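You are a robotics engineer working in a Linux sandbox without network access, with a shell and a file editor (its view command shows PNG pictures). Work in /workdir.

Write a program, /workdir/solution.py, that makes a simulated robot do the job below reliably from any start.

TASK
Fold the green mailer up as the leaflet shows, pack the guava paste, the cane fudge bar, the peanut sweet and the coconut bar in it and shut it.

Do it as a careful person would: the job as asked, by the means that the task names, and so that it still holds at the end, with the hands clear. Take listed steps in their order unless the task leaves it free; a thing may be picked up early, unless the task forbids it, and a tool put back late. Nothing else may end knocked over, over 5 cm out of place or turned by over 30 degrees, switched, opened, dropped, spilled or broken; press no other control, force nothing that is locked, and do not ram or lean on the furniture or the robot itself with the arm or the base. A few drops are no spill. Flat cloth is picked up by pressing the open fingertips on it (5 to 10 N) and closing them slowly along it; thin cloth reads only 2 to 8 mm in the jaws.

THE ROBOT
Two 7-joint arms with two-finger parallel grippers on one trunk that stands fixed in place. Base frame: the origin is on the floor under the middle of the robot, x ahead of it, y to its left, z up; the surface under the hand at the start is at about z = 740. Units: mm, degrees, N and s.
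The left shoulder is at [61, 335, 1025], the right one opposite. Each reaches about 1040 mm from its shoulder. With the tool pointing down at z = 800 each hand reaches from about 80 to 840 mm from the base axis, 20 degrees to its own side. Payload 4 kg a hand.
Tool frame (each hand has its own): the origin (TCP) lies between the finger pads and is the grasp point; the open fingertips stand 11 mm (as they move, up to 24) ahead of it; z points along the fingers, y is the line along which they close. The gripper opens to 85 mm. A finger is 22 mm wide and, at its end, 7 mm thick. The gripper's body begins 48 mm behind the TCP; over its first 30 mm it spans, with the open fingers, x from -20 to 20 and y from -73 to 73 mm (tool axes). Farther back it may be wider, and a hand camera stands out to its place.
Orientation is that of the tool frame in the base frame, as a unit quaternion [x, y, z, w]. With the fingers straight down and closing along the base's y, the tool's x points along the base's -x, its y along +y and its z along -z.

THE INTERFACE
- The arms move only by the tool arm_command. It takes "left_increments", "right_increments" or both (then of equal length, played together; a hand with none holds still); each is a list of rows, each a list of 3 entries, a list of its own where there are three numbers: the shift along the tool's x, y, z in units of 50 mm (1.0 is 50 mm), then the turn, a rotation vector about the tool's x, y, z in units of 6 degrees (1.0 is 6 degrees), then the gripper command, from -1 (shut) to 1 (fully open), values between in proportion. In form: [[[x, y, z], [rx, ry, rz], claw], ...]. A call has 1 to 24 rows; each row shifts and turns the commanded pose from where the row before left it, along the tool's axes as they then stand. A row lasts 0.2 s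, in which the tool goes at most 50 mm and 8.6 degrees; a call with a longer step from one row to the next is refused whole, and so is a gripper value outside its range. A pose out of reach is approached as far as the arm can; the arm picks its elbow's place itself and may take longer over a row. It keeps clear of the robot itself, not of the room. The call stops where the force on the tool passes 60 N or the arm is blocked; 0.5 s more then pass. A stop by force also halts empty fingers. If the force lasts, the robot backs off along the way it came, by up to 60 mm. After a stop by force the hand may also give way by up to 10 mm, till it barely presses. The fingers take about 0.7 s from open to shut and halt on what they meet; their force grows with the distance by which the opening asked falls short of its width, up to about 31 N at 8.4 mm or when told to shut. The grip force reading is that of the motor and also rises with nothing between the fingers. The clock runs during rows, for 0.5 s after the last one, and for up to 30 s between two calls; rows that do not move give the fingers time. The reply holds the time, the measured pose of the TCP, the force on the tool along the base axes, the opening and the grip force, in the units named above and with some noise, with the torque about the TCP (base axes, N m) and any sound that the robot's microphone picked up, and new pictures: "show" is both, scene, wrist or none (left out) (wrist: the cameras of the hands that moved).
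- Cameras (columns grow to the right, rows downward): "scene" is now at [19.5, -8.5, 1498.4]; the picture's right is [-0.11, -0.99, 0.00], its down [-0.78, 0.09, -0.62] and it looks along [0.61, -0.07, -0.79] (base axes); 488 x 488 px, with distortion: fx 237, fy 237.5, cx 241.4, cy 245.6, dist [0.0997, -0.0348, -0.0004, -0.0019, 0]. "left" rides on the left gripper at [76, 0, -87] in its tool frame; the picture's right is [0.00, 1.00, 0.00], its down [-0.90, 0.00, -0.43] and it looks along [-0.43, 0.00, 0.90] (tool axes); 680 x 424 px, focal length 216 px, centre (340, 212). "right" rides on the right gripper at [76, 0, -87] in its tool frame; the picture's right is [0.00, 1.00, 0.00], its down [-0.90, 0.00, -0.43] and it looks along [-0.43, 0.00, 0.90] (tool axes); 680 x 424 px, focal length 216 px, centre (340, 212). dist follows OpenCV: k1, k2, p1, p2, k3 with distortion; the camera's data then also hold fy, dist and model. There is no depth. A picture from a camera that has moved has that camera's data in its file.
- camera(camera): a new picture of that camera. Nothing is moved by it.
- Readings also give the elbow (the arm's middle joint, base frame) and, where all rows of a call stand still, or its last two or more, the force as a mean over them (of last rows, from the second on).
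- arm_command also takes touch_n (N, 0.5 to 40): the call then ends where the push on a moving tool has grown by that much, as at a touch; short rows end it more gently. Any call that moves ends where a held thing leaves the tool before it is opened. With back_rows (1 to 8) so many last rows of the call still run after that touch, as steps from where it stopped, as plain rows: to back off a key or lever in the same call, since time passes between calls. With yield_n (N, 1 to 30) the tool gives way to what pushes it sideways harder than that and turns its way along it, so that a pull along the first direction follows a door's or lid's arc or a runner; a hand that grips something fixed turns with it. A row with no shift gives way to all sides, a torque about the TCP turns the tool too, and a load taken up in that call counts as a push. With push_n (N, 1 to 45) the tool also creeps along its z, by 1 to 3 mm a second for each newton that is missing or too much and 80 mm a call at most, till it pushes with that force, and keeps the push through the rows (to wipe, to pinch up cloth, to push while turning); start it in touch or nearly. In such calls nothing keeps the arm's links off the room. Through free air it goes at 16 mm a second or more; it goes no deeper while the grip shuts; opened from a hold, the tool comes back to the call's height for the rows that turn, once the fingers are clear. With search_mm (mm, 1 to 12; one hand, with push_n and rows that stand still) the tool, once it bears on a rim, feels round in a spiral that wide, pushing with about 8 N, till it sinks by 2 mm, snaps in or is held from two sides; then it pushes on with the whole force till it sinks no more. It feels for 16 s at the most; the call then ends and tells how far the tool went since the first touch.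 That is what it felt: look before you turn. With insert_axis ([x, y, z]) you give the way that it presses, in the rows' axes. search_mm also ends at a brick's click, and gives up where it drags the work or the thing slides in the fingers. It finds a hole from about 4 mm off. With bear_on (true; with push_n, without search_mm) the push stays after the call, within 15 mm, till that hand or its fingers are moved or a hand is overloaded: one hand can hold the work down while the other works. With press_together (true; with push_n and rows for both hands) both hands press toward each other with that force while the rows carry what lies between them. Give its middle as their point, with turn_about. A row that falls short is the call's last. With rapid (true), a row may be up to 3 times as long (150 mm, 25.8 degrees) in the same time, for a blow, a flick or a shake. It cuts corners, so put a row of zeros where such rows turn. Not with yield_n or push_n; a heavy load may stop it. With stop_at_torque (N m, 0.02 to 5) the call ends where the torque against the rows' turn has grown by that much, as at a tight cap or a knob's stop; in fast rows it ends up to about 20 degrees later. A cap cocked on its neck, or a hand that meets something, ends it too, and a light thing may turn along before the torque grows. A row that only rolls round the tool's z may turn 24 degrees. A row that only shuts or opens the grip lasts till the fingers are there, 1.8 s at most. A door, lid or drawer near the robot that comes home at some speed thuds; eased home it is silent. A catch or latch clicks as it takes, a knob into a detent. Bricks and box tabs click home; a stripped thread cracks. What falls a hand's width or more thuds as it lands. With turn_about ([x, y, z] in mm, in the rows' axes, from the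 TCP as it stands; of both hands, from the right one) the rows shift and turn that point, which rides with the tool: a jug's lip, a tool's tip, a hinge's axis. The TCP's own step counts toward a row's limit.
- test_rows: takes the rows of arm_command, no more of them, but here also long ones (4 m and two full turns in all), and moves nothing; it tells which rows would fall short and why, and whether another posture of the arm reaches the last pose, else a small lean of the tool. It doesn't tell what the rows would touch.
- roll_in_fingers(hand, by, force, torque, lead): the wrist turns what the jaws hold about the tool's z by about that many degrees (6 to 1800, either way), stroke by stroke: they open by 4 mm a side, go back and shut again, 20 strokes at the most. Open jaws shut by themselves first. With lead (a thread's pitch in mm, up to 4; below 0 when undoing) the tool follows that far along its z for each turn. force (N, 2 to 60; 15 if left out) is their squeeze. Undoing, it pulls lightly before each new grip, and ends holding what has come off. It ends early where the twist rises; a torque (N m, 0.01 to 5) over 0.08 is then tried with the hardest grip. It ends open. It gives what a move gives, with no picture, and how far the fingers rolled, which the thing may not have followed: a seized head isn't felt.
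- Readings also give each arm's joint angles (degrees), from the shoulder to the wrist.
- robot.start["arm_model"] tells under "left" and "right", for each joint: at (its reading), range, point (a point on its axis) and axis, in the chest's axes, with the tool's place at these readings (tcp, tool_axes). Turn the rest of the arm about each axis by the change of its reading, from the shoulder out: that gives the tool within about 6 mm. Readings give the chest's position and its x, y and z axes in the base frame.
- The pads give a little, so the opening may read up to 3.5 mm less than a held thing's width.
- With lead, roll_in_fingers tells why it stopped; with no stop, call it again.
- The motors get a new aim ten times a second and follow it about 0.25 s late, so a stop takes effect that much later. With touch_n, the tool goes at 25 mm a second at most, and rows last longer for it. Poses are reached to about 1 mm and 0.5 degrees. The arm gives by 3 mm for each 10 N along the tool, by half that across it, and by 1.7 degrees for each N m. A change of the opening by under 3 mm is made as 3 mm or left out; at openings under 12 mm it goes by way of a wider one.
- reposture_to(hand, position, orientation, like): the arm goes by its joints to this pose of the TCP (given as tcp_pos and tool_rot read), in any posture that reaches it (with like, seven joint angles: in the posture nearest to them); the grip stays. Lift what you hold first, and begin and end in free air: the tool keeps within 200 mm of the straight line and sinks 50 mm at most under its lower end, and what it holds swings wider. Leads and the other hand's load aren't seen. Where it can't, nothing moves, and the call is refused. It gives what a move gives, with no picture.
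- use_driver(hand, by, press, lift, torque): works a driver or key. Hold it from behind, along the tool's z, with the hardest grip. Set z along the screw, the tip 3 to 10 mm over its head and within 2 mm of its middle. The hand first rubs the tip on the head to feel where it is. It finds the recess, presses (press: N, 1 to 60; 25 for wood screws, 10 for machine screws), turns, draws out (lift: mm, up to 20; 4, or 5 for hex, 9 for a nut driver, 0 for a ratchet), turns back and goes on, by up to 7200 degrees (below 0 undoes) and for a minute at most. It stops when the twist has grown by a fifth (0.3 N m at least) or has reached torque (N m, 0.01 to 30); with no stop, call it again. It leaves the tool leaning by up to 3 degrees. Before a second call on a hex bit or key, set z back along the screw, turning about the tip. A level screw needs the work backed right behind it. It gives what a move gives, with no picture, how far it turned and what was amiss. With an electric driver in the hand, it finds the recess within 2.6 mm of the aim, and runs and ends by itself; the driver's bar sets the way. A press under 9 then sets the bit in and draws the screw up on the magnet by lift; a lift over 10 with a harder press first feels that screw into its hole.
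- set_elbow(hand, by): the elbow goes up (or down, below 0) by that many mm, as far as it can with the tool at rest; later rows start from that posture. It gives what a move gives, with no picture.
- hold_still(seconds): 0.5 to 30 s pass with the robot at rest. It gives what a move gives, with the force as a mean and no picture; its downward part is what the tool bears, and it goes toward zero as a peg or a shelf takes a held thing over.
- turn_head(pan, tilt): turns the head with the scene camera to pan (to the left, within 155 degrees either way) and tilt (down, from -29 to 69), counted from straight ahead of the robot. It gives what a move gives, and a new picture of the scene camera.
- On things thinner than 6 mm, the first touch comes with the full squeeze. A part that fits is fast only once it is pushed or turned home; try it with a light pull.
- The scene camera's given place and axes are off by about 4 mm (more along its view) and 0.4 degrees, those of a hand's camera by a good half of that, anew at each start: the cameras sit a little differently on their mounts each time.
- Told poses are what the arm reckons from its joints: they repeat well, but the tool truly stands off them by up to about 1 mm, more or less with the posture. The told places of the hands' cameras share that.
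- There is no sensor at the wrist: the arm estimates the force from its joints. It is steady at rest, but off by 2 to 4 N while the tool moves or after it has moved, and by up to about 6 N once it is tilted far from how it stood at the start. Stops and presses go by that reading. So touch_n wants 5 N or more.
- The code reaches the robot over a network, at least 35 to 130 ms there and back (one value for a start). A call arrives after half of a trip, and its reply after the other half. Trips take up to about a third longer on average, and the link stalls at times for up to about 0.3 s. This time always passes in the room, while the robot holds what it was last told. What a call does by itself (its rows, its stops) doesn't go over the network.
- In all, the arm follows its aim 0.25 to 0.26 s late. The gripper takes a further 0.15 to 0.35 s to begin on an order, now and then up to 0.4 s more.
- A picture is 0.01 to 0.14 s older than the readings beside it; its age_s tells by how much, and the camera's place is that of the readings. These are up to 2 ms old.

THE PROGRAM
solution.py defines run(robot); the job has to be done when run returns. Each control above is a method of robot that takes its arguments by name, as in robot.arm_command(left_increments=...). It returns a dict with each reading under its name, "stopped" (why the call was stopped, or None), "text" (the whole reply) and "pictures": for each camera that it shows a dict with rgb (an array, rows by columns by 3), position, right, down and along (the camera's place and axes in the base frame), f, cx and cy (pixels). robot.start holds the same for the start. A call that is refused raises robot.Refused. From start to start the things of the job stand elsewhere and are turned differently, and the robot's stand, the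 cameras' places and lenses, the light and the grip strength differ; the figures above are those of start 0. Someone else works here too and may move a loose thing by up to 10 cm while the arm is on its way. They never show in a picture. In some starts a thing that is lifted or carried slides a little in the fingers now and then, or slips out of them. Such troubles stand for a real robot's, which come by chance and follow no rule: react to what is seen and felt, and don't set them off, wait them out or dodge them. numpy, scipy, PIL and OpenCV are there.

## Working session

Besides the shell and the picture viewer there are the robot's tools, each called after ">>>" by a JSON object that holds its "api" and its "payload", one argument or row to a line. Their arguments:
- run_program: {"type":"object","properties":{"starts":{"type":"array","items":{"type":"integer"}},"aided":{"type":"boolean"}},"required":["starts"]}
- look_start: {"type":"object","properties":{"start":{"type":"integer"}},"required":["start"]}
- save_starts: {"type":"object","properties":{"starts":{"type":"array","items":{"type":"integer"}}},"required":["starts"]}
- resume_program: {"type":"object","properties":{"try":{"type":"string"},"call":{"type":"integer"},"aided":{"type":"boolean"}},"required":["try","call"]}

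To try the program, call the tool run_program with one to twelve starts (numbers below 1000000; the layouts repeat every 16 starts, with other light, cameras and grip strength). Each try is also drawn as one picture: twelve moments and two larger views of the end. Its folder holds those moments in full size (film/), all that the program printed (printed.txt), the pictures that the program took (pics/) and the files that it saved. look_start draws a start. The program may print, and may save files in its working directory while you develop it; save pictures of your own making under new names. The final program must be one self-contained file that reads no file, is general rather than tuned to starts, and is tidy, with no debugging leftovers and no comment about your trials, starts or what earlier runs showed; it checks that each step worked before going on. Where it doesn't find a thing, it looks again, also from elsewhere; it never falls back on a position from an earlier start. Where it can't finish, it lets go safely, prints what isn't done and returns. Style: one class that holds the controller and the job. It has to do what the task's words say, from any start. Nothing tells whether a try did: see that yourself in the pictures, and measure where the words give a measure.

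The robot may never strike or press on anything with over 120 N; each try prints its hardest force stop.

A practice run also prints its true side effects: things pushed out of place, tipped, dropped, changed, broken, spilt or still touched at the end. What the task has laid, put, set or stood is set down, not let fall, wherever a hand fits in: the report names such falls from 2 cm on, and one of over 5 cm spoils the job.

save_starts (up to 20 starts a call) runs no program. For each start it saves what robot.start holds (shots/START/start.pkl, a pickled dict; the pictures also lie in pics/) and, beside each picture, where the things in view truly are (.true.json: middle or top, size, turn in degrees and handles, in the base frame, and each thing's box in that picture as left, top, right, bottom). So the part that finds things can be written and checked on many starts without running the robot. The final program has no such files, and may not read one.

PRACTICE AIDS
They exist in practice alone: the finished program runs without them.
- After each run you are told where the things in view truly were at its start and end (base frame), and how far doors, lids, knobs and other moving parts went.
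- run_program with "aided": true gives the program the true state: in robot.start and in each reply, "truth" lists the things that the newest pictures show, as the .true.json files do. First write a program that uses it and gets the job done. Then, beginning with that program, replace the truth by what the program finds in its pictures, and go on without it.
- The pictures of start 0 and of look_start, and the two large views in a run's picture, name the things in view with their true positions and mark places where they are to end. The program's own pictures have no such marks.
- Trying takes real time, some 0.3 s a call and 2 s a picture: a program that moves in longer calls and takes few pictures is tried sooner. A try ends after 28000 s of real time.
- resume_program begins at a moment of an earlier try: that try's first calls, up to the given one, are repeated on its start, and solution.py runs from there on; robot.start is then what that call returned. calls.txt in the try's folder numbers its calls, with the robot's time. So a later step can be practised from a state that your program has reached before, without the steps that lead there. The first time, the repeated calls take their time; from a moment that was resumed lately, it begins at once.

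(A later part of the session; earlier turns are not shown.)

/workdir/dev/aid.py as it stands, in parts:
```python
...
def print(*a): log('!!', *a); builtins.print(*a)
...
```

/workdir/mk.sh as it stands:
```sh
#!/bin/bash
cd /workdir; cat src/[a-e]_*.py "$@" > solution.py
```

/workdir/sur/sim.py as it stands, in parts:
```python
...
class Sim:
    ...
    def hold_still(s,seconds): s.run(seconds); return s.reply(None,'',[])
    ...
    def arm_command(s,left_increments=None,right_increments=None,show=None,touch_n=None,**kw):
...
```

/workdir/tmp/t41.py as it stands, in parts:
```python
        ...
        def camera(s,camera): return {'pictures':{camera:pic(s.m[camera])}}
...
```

```bash
cd /workdir && cat tmp/mp.py; python3 tmp/mp.py 058_start187 223_scene 224_right 225_left 240_scene 241_right 250_scene 251_right 252_left; cat src/b_motion.py
```

```text
import sys
from PIL import Image, ImageDraw
d=sys.argv[1]; fs=sys.argv[2:]
n=2 if len(fs)<=4 else 3
W,H=(680,424) if n==2 else (544,340)
M=Image.new('RGB',(W*n,H*((len(fs)+n-1)//n)))
for i,f in enumerate(fs):
    p=f'runs/{d}/'+(f if '/' in f else 'pics/'+f)+'.png'
    im=Image.open(p).convert('RGB'); s=min(W/im.width,H/im.height); im=im.resize((int(im.width*s),int(im.height*s)),Image.LANCZOS)
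    ImageDraw.Draw(im).text((5,5),f,fill=(255,255,0))
    M.paste(im,(W*(i%n),H*(i//n)))
M.save('tmp/m.png')
    # ---------------------------------------------------------------- moving

    def note(self, reply):
        self.state = reply
        self.clicks += reply['text'].count('click')

    def path(self, k, way, step, turn):
        """One pose a row through the waypoints (position, orientation, opening); what is left out stays."""
        now, poses = (*self.aim[k], self.grip[k]), []
        for point in way:
            goal = [old if new is None else new for old, new in zip(now, (*point, None, None))]
            shift = np.asarray(goal[0], float) - now[0]
            twist = Rotation.from_matrix(now[1].T @ goal[1]).as_rotvec()
            count = int(max(np.linalg.norm(shift) / step, np.degrees(np.linalg.norm(twist)) / turn) - 1e-6) + 1
            poses += [(now[0] + shift * i / count, now[1] @ cv2.Rodrigues(twist * i / count)[0], goal[2])
                      for i in range(1, count + 1)]
            now = poses[-1]
        return poses or [now]

    def row(self, k, position, orientation, opening):
        last_position, last_orientation = self.aim[k]
        self.aim[k], self.grip[k] = (position, orientation), opening
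        return [(last_orientation.T @ (position - last_position) / 50).round(6).tolist(),
                (Rotation.from_matrix(last_orientation.T @ orientation).as_rotvec(degrees=True) / 6).round(6).tolist(),
                float(np.clip(opening / 42.5 - 1, -1, 1))]

    def move_both(self, ways, step=45, turn=8, rest=0, loaded=False, **options):
        """Play each hand's waypoints together, step mm and turn degrees a row, then rest so many rows.

        Returns False where a touch ended the move or, in a loaded move, the load left the fingers.
        """
        paths = {k: self.path(k, way, step, turn) for k, way in ways.items()}
        count = max(map(len, paths.values())) + rest
        paths = {k: poses + poses[-1:] * (count - len(poses)) for k, poses in paths.items()}
        for first in range(0, count, 24):
            rows = {HANDS[k] + '_increments': [self.row(k, *pose) for pose in poses[first:first + 24]]
                    for k, poses in paths.items()}
            self.note(self.robot.arm_command(**rows, **options))
            stopped, text = self.state['stopped'], self.state['text']
            if not stopped and 'short by' not in text:
                continue
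            aimed, self.aim = self.aim, {k: self.pose(k) for k in HANDS}
            if stopped and 'held thing' in text and not loaded:
                done = first + int(text.split('in row ')[1].split()[0].strip(':,')) - 1
                rest_of_way = {k: paths[k][done:] if k in paths else [aimed[k]] for k in HANDS}
                return self.move_both(rest_of_way, max(step, 25), turn, **options)
            if stopped and ('held thing' in text or 'touch_n' in options):
                return False
            raise RuntimeError(stopped or 'a pose is out of reach')
        return True

    def move(self, k, *way, **options):
        self.working = k
        return self.move_both({k: way}, **options)

    def wait(self, seconds):
        self.note(self.robot.hold_still(seconds=seconds))

    def raised(self, k, by):
        return (self.aim[k][0] + UP * by,)

    def drawn_back(self, k, by):
        return (self.aim[k][0] - self.aim[k][1][:, 2] * by,)

    def reposture(self, k, orientation, like):
        """Turn the hand and bring its arm's joints near to like: where it is or, failing that, a little aside."""
        start = self.aim[k][0]
        for aside in ((0, 0, 0), (60, 0, 0), (0, -60 * k, 40), (-40, -30 * k, 60), (70, -80 * k, 0)):
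            if any(aside):
                self.move(k, (start + aside,))
            try:
                self.state = self.robot.reposture_to(hand=HANDS[k], position=(start + aside).tolist(), like=like,
                                                     orientation=Rotation.from_matrix(orientation).as_quat().tolist())
            except self.robot.Refused:
                continue
            self.aim[k] = start + aside, orientation
            return
        raise RuntimeError('the arm finds no way to its working posture')

    def go_home(self):
        """Both hands high over the table's sides, fingers down, each arm with its elbow out and its wrist unwound."""
        self.move_both({k: [self.raised(k, max(0, TABLE + 200 - self.aim[k][0][2])),
                            (np.array([520, -330 * k, 1070]),)] for k in HANDS})
        for k in HANDS:
            self.reposture(k, DOWN, ELBOW_OUT)

    def withdraw(self):
        """Let go and bring the hands clear: first the working one, while the other still holds the box."""
        for k in (self.working, -self.working):
            opening = min(85, max(self.grip[k], self.width(k) + 22)) if self.width(k) > 1.5 else None
            self.move(k, (*self.pose(k), opening), step=8, rest=4)
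            self.move(k, self.raised(k, 3))
            with suppress(RuntimeError):  # as far as the arm can
                self.move(k, self.drawn_back(k, 90), step=15)
        self.go_home()

    # ---------------------------------------------------------------- poses in box coordinates

    def axes(self):
        return rot(UP, self.box[2])

    def at(self, u, v, h):
        return np.array([*self.box[:2], TABLE]) + self.axes() @ [u, v, h]

    def local(self, k):
        return self.axes().T @ (self.pose(k)[0] - self.at(0, 0, 0))

    def shifted(self, k, u, v, h):
        return (self.aim[k][0] + self.axes() @ [u, v, h],)

    def lean(self, k, tilt=0, toward=0, yaw=0):
        """Fingers down and closing along u, the wrist leaning by tilt toward an azimuth (0 outward, 90 the lid)."""
        axis = [-sind(toward), k * cosd(toward), 0]
        return self.axes() @ rot(axis, tilt) @ rot(UP, 90 + k * yaw) @ DOWN

    def tip_at(self, u, v, h, orientation, opening=0):
        """The waypoint that puts the middle of the fingertips at a point."""
        return self.at(u, v, h) - orientation[:, 2] * reach(opening), orientation, opening

    def touch(self, point, into, orientation):
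        """The waypoint at which the shut fingertips touch the plane through point, going along into."""
        normal = self.axes() @ into
        x, y, z = orientation.T @ normal
        proud = 11 * abs(x) + max(7 * abs(y), 12 * abs(y) - 6 * z)
        return self.at(*point) - orientation[:, 2] * TIP - normal * proud, orientation, 0

    def perch(self, k):
        """The waypoint beside the box from which the hand's camera looks down on it."""
        return self.tip_at(215 * k, 50, 135, self.lean(k, 15))
```

View /workdir/tmp/m.png

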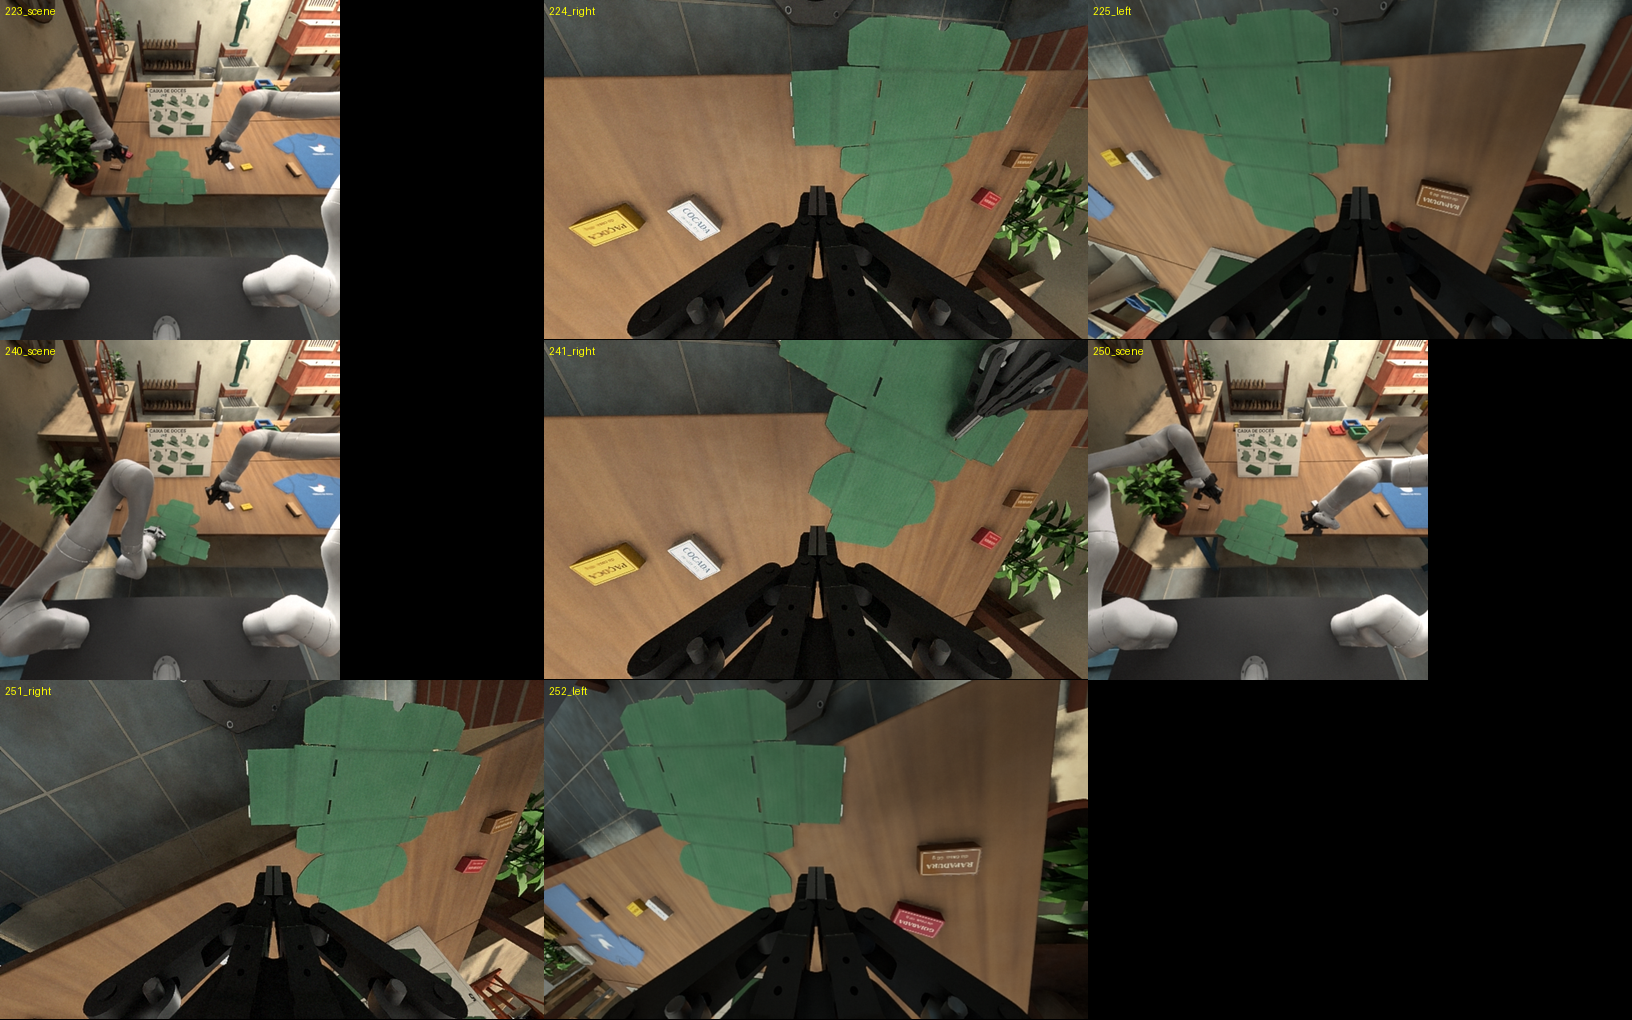

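```bash
cd /workdir && cat > tmp/peek.py <<'EOF'
def run(robot):
    s = robot.start
    for key in ('time_s', 'left_tcp_pos', 'left_force', 'right_tcp_pos', 'right_force', 'stopped'):
        print(key, s.get(key))
    for cam in ('scene', 'right', 'left'):
        r = robot.camera(camera=cam)
        for t in r.get('truth', []):
            if t.get('name') in ('green mailer', 'green mailer lid'):
                print(cam, {k: v for k, v in t.items() if k != 'box'})
EOF
cp tmp/peek.py solution.py
```

```text
(no output)
```

>>> {"api": "resume_program", "payload": {
  "try": "058_start187",
  "call": 210,
  "aided": true
}}

```text
start 187: the program ran to its end; ended at 239 s after 3 calls; force stops 0; side effects: sweet box is still touched; picture: runs/059_start187/film.png
truly, at the start (base frame, mm): green mailer middle [570.0, -106.0, 741.0], turned -111.0 degrees; guava paste middle [833.0, 140.0, 750.0], turned -118.0 degrees; green mailer inside top [574.0, -107.0, 743.0], turned -111.0 degrees; cane fudge bar middle [632.0, 192.0, 750.0], turned -99.0 degrees; peanut sweet middle [635.0, -471.0, 749.0], turned -76.0 degrees; coconut bar middle [829.0, -419.0, 749.0], turned 19.0 degrees; green mailer right inner wall middle [503.0, -280.0, 741.0], turned to 0.0 degrees (shut 90.0, open 0.0); green mailer right wall top middle [514.0, -250.0, 741.0], turned to 0.0 degrees (shut 90.0, open 0.0); green mailer left front ear middle [535.0, 30.0, 741.0], turned to -0.0 degrees (shut 90.0, open 0.0); green mailer right back ear middle [605.0, -241.0, 741.0], turned to 0.0 degrees (shut 90.0, open 0.0); green mailer right outer wall middle [526.0, -220.0, 741.0], turned to -0.0 degrees (shut 90.0, open 0.0); green mailer left wall top middle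 [626.0, 39.0, 741.0], turned to 0.0 degrees (shut 90.0, open 0.0); green mailer left inner wall middle [638.0, 68.0, 741.0], turned to 0.0 degrees (shut 90.0, open 0.0); green mailer left outer wall middle [615.0, 8.0, 741.0], turned to -0.0 degrees (shut 90.0, open 0.0); green mailer right lid wing middle [687.0, -262.0, 741.0], turned to 0.0 degrees (shut 90.0, open 0.0); green mailer front wall middle [493.0, -76.0, 741.0], turned to 0.0 degrees (shut 90.0, open 0.0)
truly, at the end (base frame, mm): green mailer middle [449.0, -11.0, 739.0], turned -114.0 degrees; guava paste middle [740.0, 250.0, 750.0], turned -118.0 degrees; green mailer inside top [452.0, -12.0, 741.0], turned -114.0 degrees; cane fudge bar middle [640.0, 299.0, 750.0], turned -99.0 degrees; peanut sweet middle [635.0, -471.0, 749.0], turned -76.0 degrees; coconut bar middle [649.0, -370.0, 749.0], turned 20.0 degrees; green mailer front wall middle [376.0, 23.0, 721.0], turned to -1.0 degrees (shut 90.0, open 0.0); green mailer tuck flap middle [665.0, -110.0, 784.0], turned to 0.1 degrees (shut 90.0, open 0.0); green mailer left front ear middle [422.0, 126.0, 732.0], turned to 0.0 degrees (shut 90.0, open 0.0); green mailer left outer wall middle [498.0, 101.0, 750.0], turned to 0.3 degrees (shut 90.0, open 0.0); green mailer back wall middle [523.0, -45.0, 756.0], turned to -1.2 degrees (shut 90.0, open 0.0); green mailer right front ear middle [331.0, -81.0, 711.0], turned to 0.0 degrees (shut 90.0, open 0.0); green mailer right lid wing middle [555.0, -172.0, 761.0], turned to -0.0 degrees (shut 90.0, open 0.0); green mailer right outer wall middle [400.0, -122.0, 728.0], turned to 0.4 degrees (shut 90.0, open 0.0); green mailer lid middle [596.0, -78.0, 770.0], turned to -0.3 degrees (shut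 90.0, open 0.0); green mailer left wall top middle [511.0, 131.0, 754.0], turned to 0.2 degrees (shut 90.0, open 0.0)
truly, parts that move: green mailer right inner wall turns from 90 (shut) to 0 (open) degrees: 0 at the start, 0 to 0 on the way, 0 at the end; green mailer right wall top turns from 90 (shut) to 0 (open) degrees: 0 at the start, 0 to 0.1 on the way, 0.1 at the end; green mailer left front ear turns from 90 (shut) to 0 (open) degrees: -0 at the start, -0 to -0 on the way, 0 at the end; green mailer right back ear turns from 90 (shut) to 0 (open) degrees: 0 at the start, 0 to 0 on the way, 0 at the end; green mailer right outer wall turns from 90 (shut) to 0 (open) degrees: -0 at the start, -0 to 0.4 on the way, 0.4 at the end; green mailer left wall top turns from 90 (shut) to 0 (open) degrees: 0 at the start, 0 to 0.2 on the way, 0.2 at the end; green mailer left inner wall turns from 90 (shut) to 0 (open) degrees: 0 at the start, 0 to 0 on the way, -0 at the end; green mailer left outer wall turns from 90 (shut) to 0 (open) degrees: -0 at the start, -0 to 0.3 on the way, 0.3 at the end
time_s 238.9
left_tcp_pos [407.0, 18.1, 755.2]
left_force [-0.5, -2.1, -0.4]
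right_tcp_pos [696.6, -185.6, 765.6]
right_force [2.2, -2.4, -1.8]
stopped None
scene {'name': 'green mailer', 'centre': [449.0, -11.0, 739.0], 'size': [186.0, 108.0, 3.0], 'yaw': -114.0, 'tilt': 13, 'foot_top_z': [717.0, 760.0]}
scene {'name': 'green mailer lid', 'centre': [596.0, -78.0, 771.0], 'moves': 'turns', 'axis': [-0.4, -0.91, -0.09], 'pivot': [549.0, -57.0, 761.0], 'now': -0.3, 'shut_open': [90.0, 0.0]}
right {'name': 'green mailer', 'centre': [449.0, -11.0, 739.0], 'size': [186.0, 108.0, 3.0], 'yaw': -114.0, 'tilt': 13, 'foot_top_z': [718.0, 760.0]}
right {'name': 'green mailer lid', 'centre': [596.0, -78.0, 771.0], 'moves': 'turns', 'axis': [-0.4, -0.91, -0.09], 'pivot': [549.0, -57.0, 761.0], 'now': -0.3, 'shut_open': [90.0, 0.0]}
left {'name': 'green mailer', 'centre': [449.0, -11.0, 739.0], 'size': [186.0, 108.0, 3.0], 'yaw': -114.0, 'tilt': 13, 'foot_top_z': [718.0, 760.0]}
left {'name': 'green mailer lid', 'centre': [596.0, -78.0, 770.0], 'moves': 'turns', 'axis': [-0.4, -0.91, -0.09], 'pivot': [549.0, -57.0, 761.0], 'now': -0.3, 'shut_open': [90.0, 0.0]}
```

```bash
cd /workdir && ./mk.sh && cmp solution.py tmp/solution_057.py && echo restored; ls -d runs/059*
```

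```text
restored
runs/059_start187
```

```bash
cd /workdir && cp tmp/peek.py solution.py
```

```text
(no output)
```

>>> {"api": "resume_program", "payload": {
  "try": "058_start187",
  "call": 209,
  "aided": true
}}

```text
start 187: the program ran to its end; ended at 237 s after 3 calls; force stops 0; side effects: none; picture: runs/060_start187/film.png
truly, at the start (base frame, mm): green mailer middle [570.0, -106.0, 741.0], turned -111.0 degrees; guava paste middle [833.0, 140.0, 750.0], turned -118.0 degrees; green mailer inside top [574.0, -107.0, 743.0], turned -111.0 degrees; cane fudge bar middle [632.0, 192.0, 750.0], turned -99.0 degrees; peanut sweet middle [635.0, -471.0, 749.0], turned -76.0 degrees; coconut bar middle [829.0, -419.0, 749.0], turned 19.0 degrees; green mailer right inner wall middle [503.0, -280.0, 741.0], turned to 0.0 degrees (shut 90.0, open 0.0); green mailer right wall top middle [514.0, -250.0, 741.0], turned to 0.0 degrees (shut 90.0, open 0.0); green mailer left front ear middle [535.0, 30.0, 741.0], turned to -0.0 degrees (shut 90.0, open 0.0); green mailer right back ear middle [605.0, -241.0, 741.0], turned to 0.0 degrees (shut 90.0, open 0.0); green mailer right outer wall middle [526.0, -220.0, 741.0], turned to -0.0 degrees (shut 90.0, open 0.0); green mailer left wall top middle [626.0, 39.0, 741.0], turned to 0.0 degrees (shut 90.0, open 0.0); green mailer left inner wall middle [638.0, 68.0, 741.0], turned to 0.0 degrees (shut 90.0, open 0.0); green mailer left outer wall middle [615.0, 8.0, 741.0], turned to -0.0 degrees (shut 90.0, open 0.0); green mailer right lid wing middle [687.0, -262.0, 741.0], turned to 0.0 degrees (shut 90.0, open 0.0); green mailer front wall middle [493.0, -76.0, 741.0], turned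 to 0.0 degrees (shut 90.0, open 0.0)
truly, at the end (base frame, mm): green mailer middle [512.0, 1.0, 742.0], turned -92.0 degrees; guava paste middle [740.0, 250.0, 750.0], turned -118.0 degrees; green mailer inside top [516.0, 1.0, 743.0], turned -92.0 degrees; cane fudge bar middle [640.0, 299.0, 750.0], turned -99.0 degrees; peanut sweet middle [635.0, -471.0, 749.0], turned -76.0 degrees; coconut bar middle [649.0, -370.0, 749.0], turned 20.0 degrees; green mailer front wall middle [430.0, 4.0, 742.0], turned to 0.0 degrees (shut 90.0, open 0.0); green mailer right lid wing middle [675.0, -106.0, 742.0], turned to 0.0 degrees (shut 90.0, open 0.0); green mailer left front ear middle [434.0, 117.0, 742.0], turned to 0.0 degrees (shut 90.0, open 0.0); green mailer right back ear middle [591.0, -114.0, 742.0], turned to 0.0 degrees (shut 90.0, open 0.0); green mailer right front ear middle [428.0, -110.0, 742.0], turned to 0.0 degrees (shut 90.0, open 0.0); green mailer left outer wall middle [516.0, 124.0, 742.0], turned to -0.0 degrees (shut 90.0, open 0.0); green mailer right outer wall middle [509.0, -121.0, 742.0], turned to 0.0 degrees (shut 90.0, open 0.0); green mailer lid middle [677.0, -3.0, 741.0], turned to 0.0 degrees (shut 90.0, open 0.0); green mailer left wall top middle [517.0, 156.0, 742.0], turned to 0.1 degrees (shut 90.0, open 0.0); green mailer tuck flap middle [755.0, -5.0, 741.0], turned to 0.0 degrees (shut 90.0, open 0.0)
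truly, parts that move: green mailer right inner wall turns from 90 (shut) to 0 (open) degrees: 0 at the start, 0 to 0 on the way, 0 at the end; green mailer right wall top turns from 90 (shut) to 0 (open) degrees: 0 at the start, 0 to 0.1 on the way, 0.1 at the end; green mailer left front ear turns from 90 (shut) to 0 (open) degrees: -0 at the start, -0 to -0 on the way, 0 at the end; green mailer right back ear turns from 90 (shut) to 0 (open) degrees: 0 at the start, 0 to 0 on the way, 0 at the end; green mailer right outer wall turns from 90 (shut) to 0 (open) degrees: -0 at the start, -0 to -0 on the way, 0 at the end; green mailer left wall top turns from 90 (shut) to 0 (open) degrees: 0 at the start, 0 to 0.1 on the way, 0.1 at the end; green mailer left inner wall turns from 90 (shut) to 0 (open) degrees: 0 at the start, 0 to 0 on the way, -0 at the end; green mailer left outer wall turns from 90 (shut) to 0 (open) degrees: -0 at the start, -0 to -0 on the way, -0 at the end
time_s 237.1
left_tcp_pos [407.1, 17.9, 796.8]
left_force [-0.3, -1.4, -0.1]
right_tcp_pos [696.9, -185.4, 765.2]
right_force [2.5, -2.7, -1.9]
stopped None
scene {'name': 'green mailer', 'centre': [512.0, 1.0, 742.0], 'size': [186.0, 108.0, 3.0], 'yaw': -92.0, 'tilt': 0, 'foot_top_z': [740.0, 743.0]}
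scene {'name': 'green mailer lid', 'centre': [677.0, -3.0, 741.0], 'moves': 'turns', 'axis': [-0.03, -1.0, 0.0], 'pivot': [624.0, -2.0, 742.0], 'now': 0.0, 'shut_open': [90.0, 0.0]}
right {'name': 'green mailer', 'centre': [512.0, 1.0, 742.0], 'size': [186.0, 108.0, 3.0], 'yaw': -92.0, 'tilt': 0, 'foot_top_z': [740.0, 743.0]}
right {'name': 'green mailer lid', 'centre': [677.0, -3.0, 741.0], 'moves': 'turns', 'axis': [-0.03, -1.0, 0.0], 'pivot': [624.0, -2.0, 742.0], 'now': 0.0, 'shut_open': [90.0, 0.0]}
left {'name': 'green mailer', 'centre': [512.0, 1.0, 742.0], 'size': [186.0, 108.0, 3.0], 'yaw': -92.0, 'tilt': 0, 'foot_top_z': [740.0, 743.0]}
left {'name': 'green mailer lid', 'centre': [677.0, -3.0, 741.0], 'moves': 'turns', 'axis': [-0.03, -1.0, 0.0], 'pivot': [624.0, -2.0, 742.0], 'now': 0.0, 'shut_open': [90.0, 0.0]}
```

```bash
cd /workdir && ./mk.sh && cmp solution.py tmp/solution_057.py && echo restored; ls -d runs/060*; ls runs/060*/pics | tail
```

```text
restored
runs/060_start187
237_scene.json
237_scene.png
238_right.json
238_right.png
239_left.json
239_left.png
```

```bash
cd /workdir && cat > tmp/peek2.py <<'EOF'
import numpy as np
from scipy.spatial.transform import Rotation
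def run(robot):
    s = robot.start
    R = Rotation.from_quat(s['left_tool_rot']).as_matrix()
    def show(r):
        for t in r.get('truth', []):
            if t.get('name') == 'green mailer':
                print(r['time_s'], r['left_tcp_pos'], r['left_force'], r['right_force'], t['centre'], t['yaw'], t.get('tilt'))
    show(robot.camera(camera='scene'))
    for dz in (7, 7, 7, 7, 3.5, 3.5, 3.5, 3.5):
        row = [(R.T @ [0, 0, -dz] / 50).tolist(), [0, 0, 0], -1]
        show(robot.arm_command(left_increments=[row], show='scene'))
    for _ in range(2):
        robot.hold_still(seconds=1)
        show(robot.camera(camera='scene'))
EOF
cp tmp/peek2.py solution.py
```

```text
(no output)
```

>>> {"api": "resume_program", "payload": {
  "try": "058_start187",
  "call": 209,
  "aided": true
}}

```text
start 187: the program crashed; ended at 237 s after 1 calls; force stops 0; side effects: none; picture: runs/061_start187/film.png
truly, at the start (base frame, mm): green mailer middle [570.0, -106.0, 741.0], turned -111.0 degrees; guava paste middle [833.0, 140.0, 750.0], turned -118.0 degrees; green mailer inside top [574.0, -107.0, 743.0], turned -111.0 degrees; cane fudge bar middle [632.0, 192.0, 750.0], turned -99.0 degrees; peanut sweet middle [635.0, -471.0, 749.0], turned -76.0 degrees; coconut bar middle [829.0, -419.0, 749.0], turned 19.0 degrees; green mailer right inner wall middle [503.0, -280.0, 741.0], turned to 0.0 degrees (shut 90.0, open 0.0); green mailer right wall top middle [514.0, -250.0, 741.0], turned to 0.0 degrees (shut 90.0, open 0.0); green mailer left front ear middle [535.0, 30.0, 741.0], turned to -0.0 degrees (shut 90.0, open 0.0); green mailer right back ear middle [605.0, -241.0, 741.0], turned to 0.0 degrees (shut 90.0, open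 0.0); green mailer right outer wall middle [526.0, -220.0, 741.0], turned to -0.0 degrees (shut 90.0, open 0.0); green mailer left wall top middle [626.0, 39.0, 741.0], turned to 0.0 degrees (shut 90.0, open 0.0); green mailer left inner wall middle [638.0, 68.0, 741.0], turned to 0.0 degrees (shut 90.0, open 0.0); green mailer left outer wall middle [615.0, 8.0, 741.0], turned to -0.0 degrees (shut 90.0, open 0.0); green mailer right lid wing middle [687.0, -262.0, 741.0], turned to 0.0 degrees (shut 90.0, open 0.0); green mailer front wall middle [493.0, -76.0, 741.0], turned to 0.0 degrees (shut 90.0, open 0.0)
truly, at the end (base frame, mm): green mailer middle [512.0, 1.0, 742.0], turned -92.0 degrees; guava paste middle [740.0, 250.0, 750.0], turned -118.0 degrees; green mailer inside top [516.0, 1.0, 743.0], turned -92.0 degrees; cane fudge bar middle [640.0, 299.0, 750.0], turned -99.0 degrees; peanut sweet middle [635.0, -471.0, 749.0], turned -76.0 degrees; coconut bar middle [649.0, -370.0, 749.0], turned 20.0 degrees; green mailer front wall middle [430.0, 4.0, 742.0], turned to 0.0 degrees (shut 90.0, open 0.0); green mailer right lid wing middle [675.0, -106.0, 742.0], turned to 0.0 degrees (shut 90.0, open 0.0); green mailer left front ear middle [434.0, 117.0, 742.0], turned to 0.0 degrees (shut 90.0, open 0.0); green mailer right back ear middle [591.0, -114.0, 742.0], turned to 0.0 degrees (shut 90.0, open 0.0); green mailer right front ear middle [428.0, -110.0, 742.0], turned to 0.0 degrees (shut 90.0, open 0.0); green mailer left outer wall middle [516.0, 124.0, 742.0], turned to -0.0 degrees (shut 90.0, open 0.0); green mailer right outer wall middle [509.0, -121.0, 742.0], turned to 0.0 degrees (shut 90.0, open 0.0); green mailer lid middle [677.0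, -3.0, 741.0], turned to 0.0 degrees (shut 90.0, open 0.0); green mailer left wall top middle [517.0, 156.0, 742.0], turned to 0.1 degrees (shut 90.0, open 0.0); green mailer tuck flap middle [755.0, -5.0, 741.0], turned to 0.0 degrees (shut 90.0, open 0.0)
truly, parts that move: green mailer right inner wall turns from 90 (shut) to 0 (open) degrees: 0 at the start, 0 to 0 on the way, 0 at the end; green mailer right wall top turns from 90 (shut) to 0 (open) degrees: 0 at the start, 0 to 0 on the way, 0 at the end; green mailer left front ear turns from 90 (shut) to 0 (open) degrees: -0 at the start, -0 to -0 on the way, 0 at the end; green mailer right back ear turns from 90 (shut) to 0 (open) degrees: 0 at the start, 0 to 0 on the way, 0 at the end; green mailer right outer wall turns from 90 (shut) to 0 (open) degrees: -0 at the start, -0 to -0 on the way, 0 at the end; green mailer left wall top turns from 90 (shut) to 0 (open) degrees: 0 at the start, 0 to 0.1 on the way, 0.1 at the end; green mailer left inner wall turns from 90 (shut) to 0 (open) degrees: 0 at the start, 0 to 0 on the way, 0 at the end; green mailer left outer wall turns from 90 (shut) to 0 (open) degrees: -0 at the start, -0 to -0 on the way, -0 at the end
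Traceback (most recent call last):
  File "solution.py", line 10, in run
    show(robot.camera(camera='scene'))
    ~~~~^^^^^^^^^^^^^^^^^^^^^^^^^^^^^^
  File "solution.py", line 9, in show
    print(r['time_s'], r['left_tcp_pos'], r['left_force'], r['right_force'], t['centre'], t['yaw'], t.get('tilt'))
          ~^^^^^^^^^^
KeyError: 'time_s'
```

```bash
cd /workdir && ./mk.sh && cmp solution.py tmp/solution_057.py && echo restored
```

```text
restored
```

```bash
cd /workdir && sed -i "s/print(r\['time_s'\], r\['left_tcp_pos'\], r\['left_force'\], r\['right_force'\]/print(r.get('time_s'), r.get('left_tcp_pos'), r.get('left_force'), r.get('right_force')/" tmp/peek2.py && cp tmp/peek2.py solution.py
```

```text
(no output)
```

>>> {"api": "resume_program", "payload": {
  "try": "058_start187",
  "call": 209,
  "aided": true
}}

```text
start 187: the program ran to its end; ended at 248 s after 13 calls; force stops 0; side effects: sweet box front is still touched; picture: runs/062_start187/film.png
truly, at the start (base frame, mm): green mailer middle [570.0, -106.0, 741.0], turned -111.0 degrees; guava paste middle [833.0, 140.0, 750.0], turned -118.0 degrees; green mailer inside top [574.0, -107.0, 743.0], turned -111.0 degrees; cane fudge bar middle [632.0, 192.0, 750.0], turned -99.0 degrees; peanut sweet middle [635.0, -471.0, 749.0], turned -76.0 degrees; coconut bar middle [829.0, -419.0, 749.0], turned 19.0 degrees; green mailer right inner wall middle [503.0, -280.0, 741.0], turned to 0.0 degrees (shut 90.0, open 0.0); green mailer right wall top middle [514.0, -250.0, 741.0], turned to 0.0 degrees (shut 90.0, open 0.0); green mailer left front ear middle [535.0, 30.0, 741.0], turned to -0.0 degrees (shut 90.0, open 0.0); green mailer right back ear middle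 [605.0, -241.0, 741.0], turned to 0.0 degrees (shut 90.0, open 0.0); green mailer right outer wall middle [526.0, -220.0, 741.0], turned to -0.0 degrees (shut 90.0, open 0.0); green mailer left wall top middle [626.0, 39.0, 741.0], turned to 0.0 degrees (shut 90.0, open 0.0); green mailer left inner wall middle [638.0, 68.0, 741.0], turned to 0.0 degrees (shut 90.0, open 0.0); green mailer left outer wall middle [615.0, 8.0, 741.0], turned to -0.0 degrees (shut 90.0, open 0.0); green mailer right lid wing middle [687.0, -262.0, 741.0], turned to 0.0 degrees (shut 90.0, open 0.0); green mailer front wall middle [493.0, -76.0, 741.0], turned to 0.0 degrees (shut 90.0, open 0.0)
truly, at the end (base frame, mm): green mailer middle [511.0, 1.0, 752.0], turned -92.0 degrees; guava paste middle [740.0, 250.0, 750.0], turned -118.0 degrees; green mailer inside top [515.0, 1.0, 754.0], turned -92.0 degrees; cane fudge bar middle [640.0, 299.0, 750.0], turned -99.0 degrees; peanut sweet middle [635.0, -471.0, 749.0], turned -76.0 degrees; coconut bar middle [649.0, -370.0, 749.0], turned 20.0 degrees; green mailer front wall middle [431.0, 4.0, 734.0], turned to -2.7 degrees (shut 90.0, open 0.0); green mailer right lid wing middle [670.0, -106.0, 783.0], turned to 0.0 degrees (shut 90.0, open 0.0); green mailer left front ear middle [435.0, 117.0, 735.0], turned to 0.0 degrees (shut 90.0, open 0.0); green mailer right back ear middle [588.0, -115.0, 767.0], turned to 0.0 degrees (shut 90.0, open 0.0); green mailer right front ear middle [428.0, -110.0, 734.0], turned to 0.0 degrees (shut 90.0, open 0.0); green mailer left outer wall middle [515.0, 124.0, 752.0], turned to -0.0 degrees (shut 90.0, open 0.0); green mailer right outer wall middle [508.0, -121.0, 751.0], turned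 to -0.0 degrees (shut 90.0, open 0.0); green mailer left wall top middle [516.0, 156.0, 753.0], turned to 0.1 degrees (shut 90.0, open 0.0); green mailer lid middle [673.0, -3.0, 784.0], turned to -0.0 degrees (shut 90.0, open 0.0); green mailer back wall middle [593.0, -1.0, 768.0], turned to -0.2 degrees (shut 90.0, open 0.0)
truly, parts that move: green mailer right inner wall turns from 90 (shut) to 0 (open) degrees: 0 at the start, 0 to 0 on the way, 0 at the end; green mailer right wall top turns from 90 (shut) to 0 (open) degrees: 0 at the start, 0 to 0 on the way, 0 at the end; green mailer left front ear turns from 90 (shut) to 0 (open) degrees: -0 at the start, -0 to -0 on the way, 0 at the end; green mailer right back ear turns from 90 (shut) to 0 (open) degrees: 0 at the start, 0 to 0 on the way, 0 at the end; green mailer right outer wall turns from 90 (shut) to 0 (open) degrees: -0 at the start, -0 to -0 on the way, -0 at the end; green mailer left wall top turns from 90 (shut) to 0 (open) degrees: 0 at the start, 0 to 0.1 on the way, 0.1 at the end; green mailer left inner wall turns from 90 (shut) to 0 (open) degrees: 0 at the start, 0 to 0 on the way, 0 at the end; green mailer left outer wall turns from 90 (shut) to 0 (open) degrees: -0 at the start, -0 to -0 on the way, -0 at the end
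None None None None [512.0, 1.0, 742.0] -92.0 0
238.1 [406.9, 17.9, 789.2] [0.3, -1.7, -0.7] [2.3, -2.4, -1.8] [512.0, 1.0, 742.0] -92.0 0
238.9 [407.3, 18.1, 782.6] [-0.7, -1.9, -0.9] [2.3, -2.5, -1.9] [512.0, 1.0, 742.0] -92.0 0
239.7 [406.5, 18.2, 775.0] [0.4, 0.2, -0.3] [2.3, -2.4, -1.9] [512.0, 1.0, 742.0] -92.0 0
240.4 [407.4, 18.1, 768.8] [1.2, -1.3, -0.3] [2.3, -2.4, -1.8] [512.0, 1.0, 742.0] -92.0 0
241.2 [407.5, 18.2, 765.5] [2.0, -1.6, 0.8] [2.3, -2.4, -1.8] [512.0, 1.0, 742.0] -92.0 0
242.0 [407.9, 17.9, 762.0] [1.4, -0.6, 1.8] [2.2, -2.4, -1.8] [512.0, 1.0, 745.0] -92.0 4
243.5 [407.9, 18.0, 758.6] [-1.3, -0.6, 1.5] [2.2, -2.4, -1.7] [512.0, 1.0, 748.0] -92.0 8
245.1 [407.0, 18.0, 754.6] [-0.1, -1.9, 1.4] [2.2, -2.4, -1.7] [511.0, 1.0, 752.0] -92.0 11
None None None None [511.0, 1.0, 752.0] -92.0 11
None None None None [511.0, 1.0, 752.0] -92.0 11
```

```bash
cd /workdir && ./mk.sh && cmp solution.py tmp/solution_057.py && echo restored
```

```text
restored
```

```bash
cd /workdir && cat > tmp/peek3.py <<'EOF'
import numpy as np
from scipy.spatial.transform import Rotation
def run(robot):
    s = robot.start
    R = Rotation.from_quat(s['left_tool_rot']).as_matrix()
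    def show(r):
        for t in r.get('truth', []):
            if t.get('name') == 'green mailer':
                print(r.get('time_s'), r.get('left_tcp_pos'), r.get('left_force'), r.get('right_force'), t['centre'], t['yaw'], t.get('tilt'))
    row = [(R.T @ [0, 0, -41 / 6] / 50).tolist(), [0, 0, 0], -1]
    r = robot.arm_command(left_increments=[row] * 6, show='scene')
    show(r)
    print(r['text'][:600])
    for _ in range(2):
        robot.hold_still(seconds=1)
        show(robot.camera(camera='scene'))
EOF
cp tmp/peek3.py solution.py
```

```text
(no output)
```

>>> {"api": "resume_program", "payload": {
  "try": "058_start187",
  "call": 209,
  "aided": true
}}

```text
start 187: the program ran to its end; ended at 242 s after 5 calls; force stops 0; side effects: sweet box front is still touched; picture: runs/063_start187/film.png
truly, at the start (base frame, mm): green mailer middle [570.0, -106.0, 741.0], turned -111.0 degrees; guava paste middle [833.0, 140.0, 750.0], turned -118.0 degrees; green mailer inside top [574.0, -107.0, 743.0], turned -111.0 degrees; cane fudge bar middle [632.0, 192.0, 750.0], turned -99.0 degrees; peanut sweet middle [635.0, -471.0, 749.0], turned -76.0 degrees; coconut bar middle [829.0, -419.0, 749.0], turned 19.0 degrees; green mailer right inner wall middle [503.0, -280.0, 741.0], turned to 0.0 degrees (shut 90.0, open 0.0); green mailer right wall top middle [514.0, -250.0, 741.0], turned to 0.0 degrees (shut 90.0, open 0.0); green mailer left front ear middle [535.0, 30.0, 741.0], turned to -0.0 degrees (shut 90.0, open 0.0); green mailer right back ear middle [605.0, -241.0, 741.0], turned to 0.0 degrees (shut 90.0, open 0.0); green mailer right outer wall middle [526.0, -220.0, 741.0], turned to -0.0 degrees (shut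 90.0, open 0.0); green mailer left wall top middle [626.0, 39.0, 741.0], turned to 0.0 degrees (shut 90.0, open 0.0); green mailer left inner wall middle [638.0, 68.0, 741.0], turned to 0.0 degrees (shut 90.0, open 0.0); green mailer left outer wall middle [615.0, 8.0, 741.0], turned to -0.0 degrees (shut 90.0, open 0.0); green mailer right lid wing middle [687.0, -262.0, 741.0], turned to 0.0 degrees (shut 90.0, open 0.0); green mailer front wall middle [493.0, -76.0, 741.0], turned to 0.0 degrees (shut 90.0, open 0.0)
truly, at the end (base frame, mm): green mailer middle [511.0, 1.0, 751.0], turned -92.0 degrees; guava paste middle [740.0, 250.0, 750.0], turned -118.0 degrees; green mailer inside top [515.0, 1.0, 753.0], turned -92.0 degrees; cane fudge bar middle [640.0, 299.0, 750.0], turned -99.0 degrees; peanut sweet middle [635.0, -471.0, 749.0], turned -76.0 degrees; coconut bar middle [649.0, -370.0, 749.0], turned 20.0 degrees; green mailer front wall middle [430.0, 4.0, 735.0], turned to -2.8 degrees (shut 90.0, open 0.0); green mailer right lid wing middle [671.0, -107.0, 778.0], turned to 0.0 degrees (shut 90.0, open 0.0); green mailer left front ear middle [435.0, 117.0, 736.0], turned to 0.0 degrees (shut 90.0, open 0.0); green mailer right back ear middle [589.0, -115.0, 764.0], turned to 0.0 degrees (shut 90.0, open 0.0); green mailer right front ear middle [428.0, -110.0, 735.0], turned to 0.0 degrees (shut 90.0, open 0.0); green mailer left outer wall middle [515.0, 124.0, 751.0], turned to 0.0 degrees (shut 90.0, open 0.0); green mailer right outer wall middle [508.0, -121.0, 750.0], turned to -0.0 degrees (shut 90.0, open 0.0); green mailer left wall top middle [516.0, 156.0, 751.0], turned to 0.1 degrees (shut 90.0, open 0.0); green mailer lid middle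 [673.0, -4.0, 779.0], turned to -0.0 degrees (shut 90.0, open 0.0); green mailer back wall middle [593.0, -1.0, 765.0], turned to -0.2 degrees (shut 90.0, open 0.0)
truly, parts that move: green mailer right inner wall turns from 90 (shut) to 0 (open) degrees: 0 at the start, 0 to 0 on the way, 0 at the end; green mailer right wall top turns from 90 (shut) to 0 (open) degrees: 0 at the start, 0 to 0 on the way, 0 at the end; green mailer left front ear turns from 90 (shut) to 0 (open) degrees: -0 at the start, -0 to -0 on the way, 0 at the end; green mailer right back ear turns from 90 (shut) to 0 (open) degrees: 0 at the start, 0 to 0 on the way, 0 at the end; green mailer right outer wall turns from 90 (shut) to 0 (open) degrees: -0 at the start, -0 to -0 on the way, -0 at the end; green mailer left wall top turns from 90 (shut) to 0 (open) degrees: 0 at the start, 0 to 0.1 on the way, 0.1 at the end; green mailer left inner wall turns from 90 (shut) to 0 (open) degrees: 0 at the start, 0 to 0 on the way, 0 at the end; green mailer left outer wall turns from 90 (shut) to 0 (open) degrees: -0 at the start, -0 to -0 on the way, 0 at the end
238.9 [407.0, 17.8, 755.4] [-0.2, -2.0, 0.5] [2.2, -2.4, -1.8] [511.0, 1.0, 751.0] -92.0 10
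time_s: 238.9
left_tcp_pos: [407.0, 17.8, 755.4]
left_tool_rot: [0.013, 0.985, 0.0, 0.175]
left_force: [-0.2, -2.0, 0.5]
left_wrist_torque: [0.37, 0.16, 0.35]
left_gripper_width: 0.0
left_gripper_force: 31.1
left_joint angles: [33.7, 45.4, -26.3, 116.5, 80.3, 34.1, 56.8]
left_elbow: [310.9, 169.9, 1322.0]
right_tcp_pos: [696.6, -185.6, 765.6]
right_tool_rot: [0.56, 0.65, 0.337, -0.389]
right_force: [2.2, -2.4, -1.8]
right_wrist_torque: [0.38, 0.26, 0.19]
right_gripper_width: 0.0
right_gripper_force: 28.4
right_joint angles: [-23.7, 93.1, -61.5, 36.1, 4.5, 80.3, 106.6]
right_elbow: [441.1, -507
None None None None [511.0, 1.0, 751.0] -92.0 10
None None None None [511.0, 1.0, 751.0] -92.0 10
```

```bash
cd /workdir && ./mk.sh && cmp solution.py tmp/solution_057.py && echo restored
```

```text
restored
```

```bash
cd /workdir && cmp solution.py tmp/solution_057.py && cmp solution.py runs/058_start187/solution.py && echo clean
```

```text
clean
```

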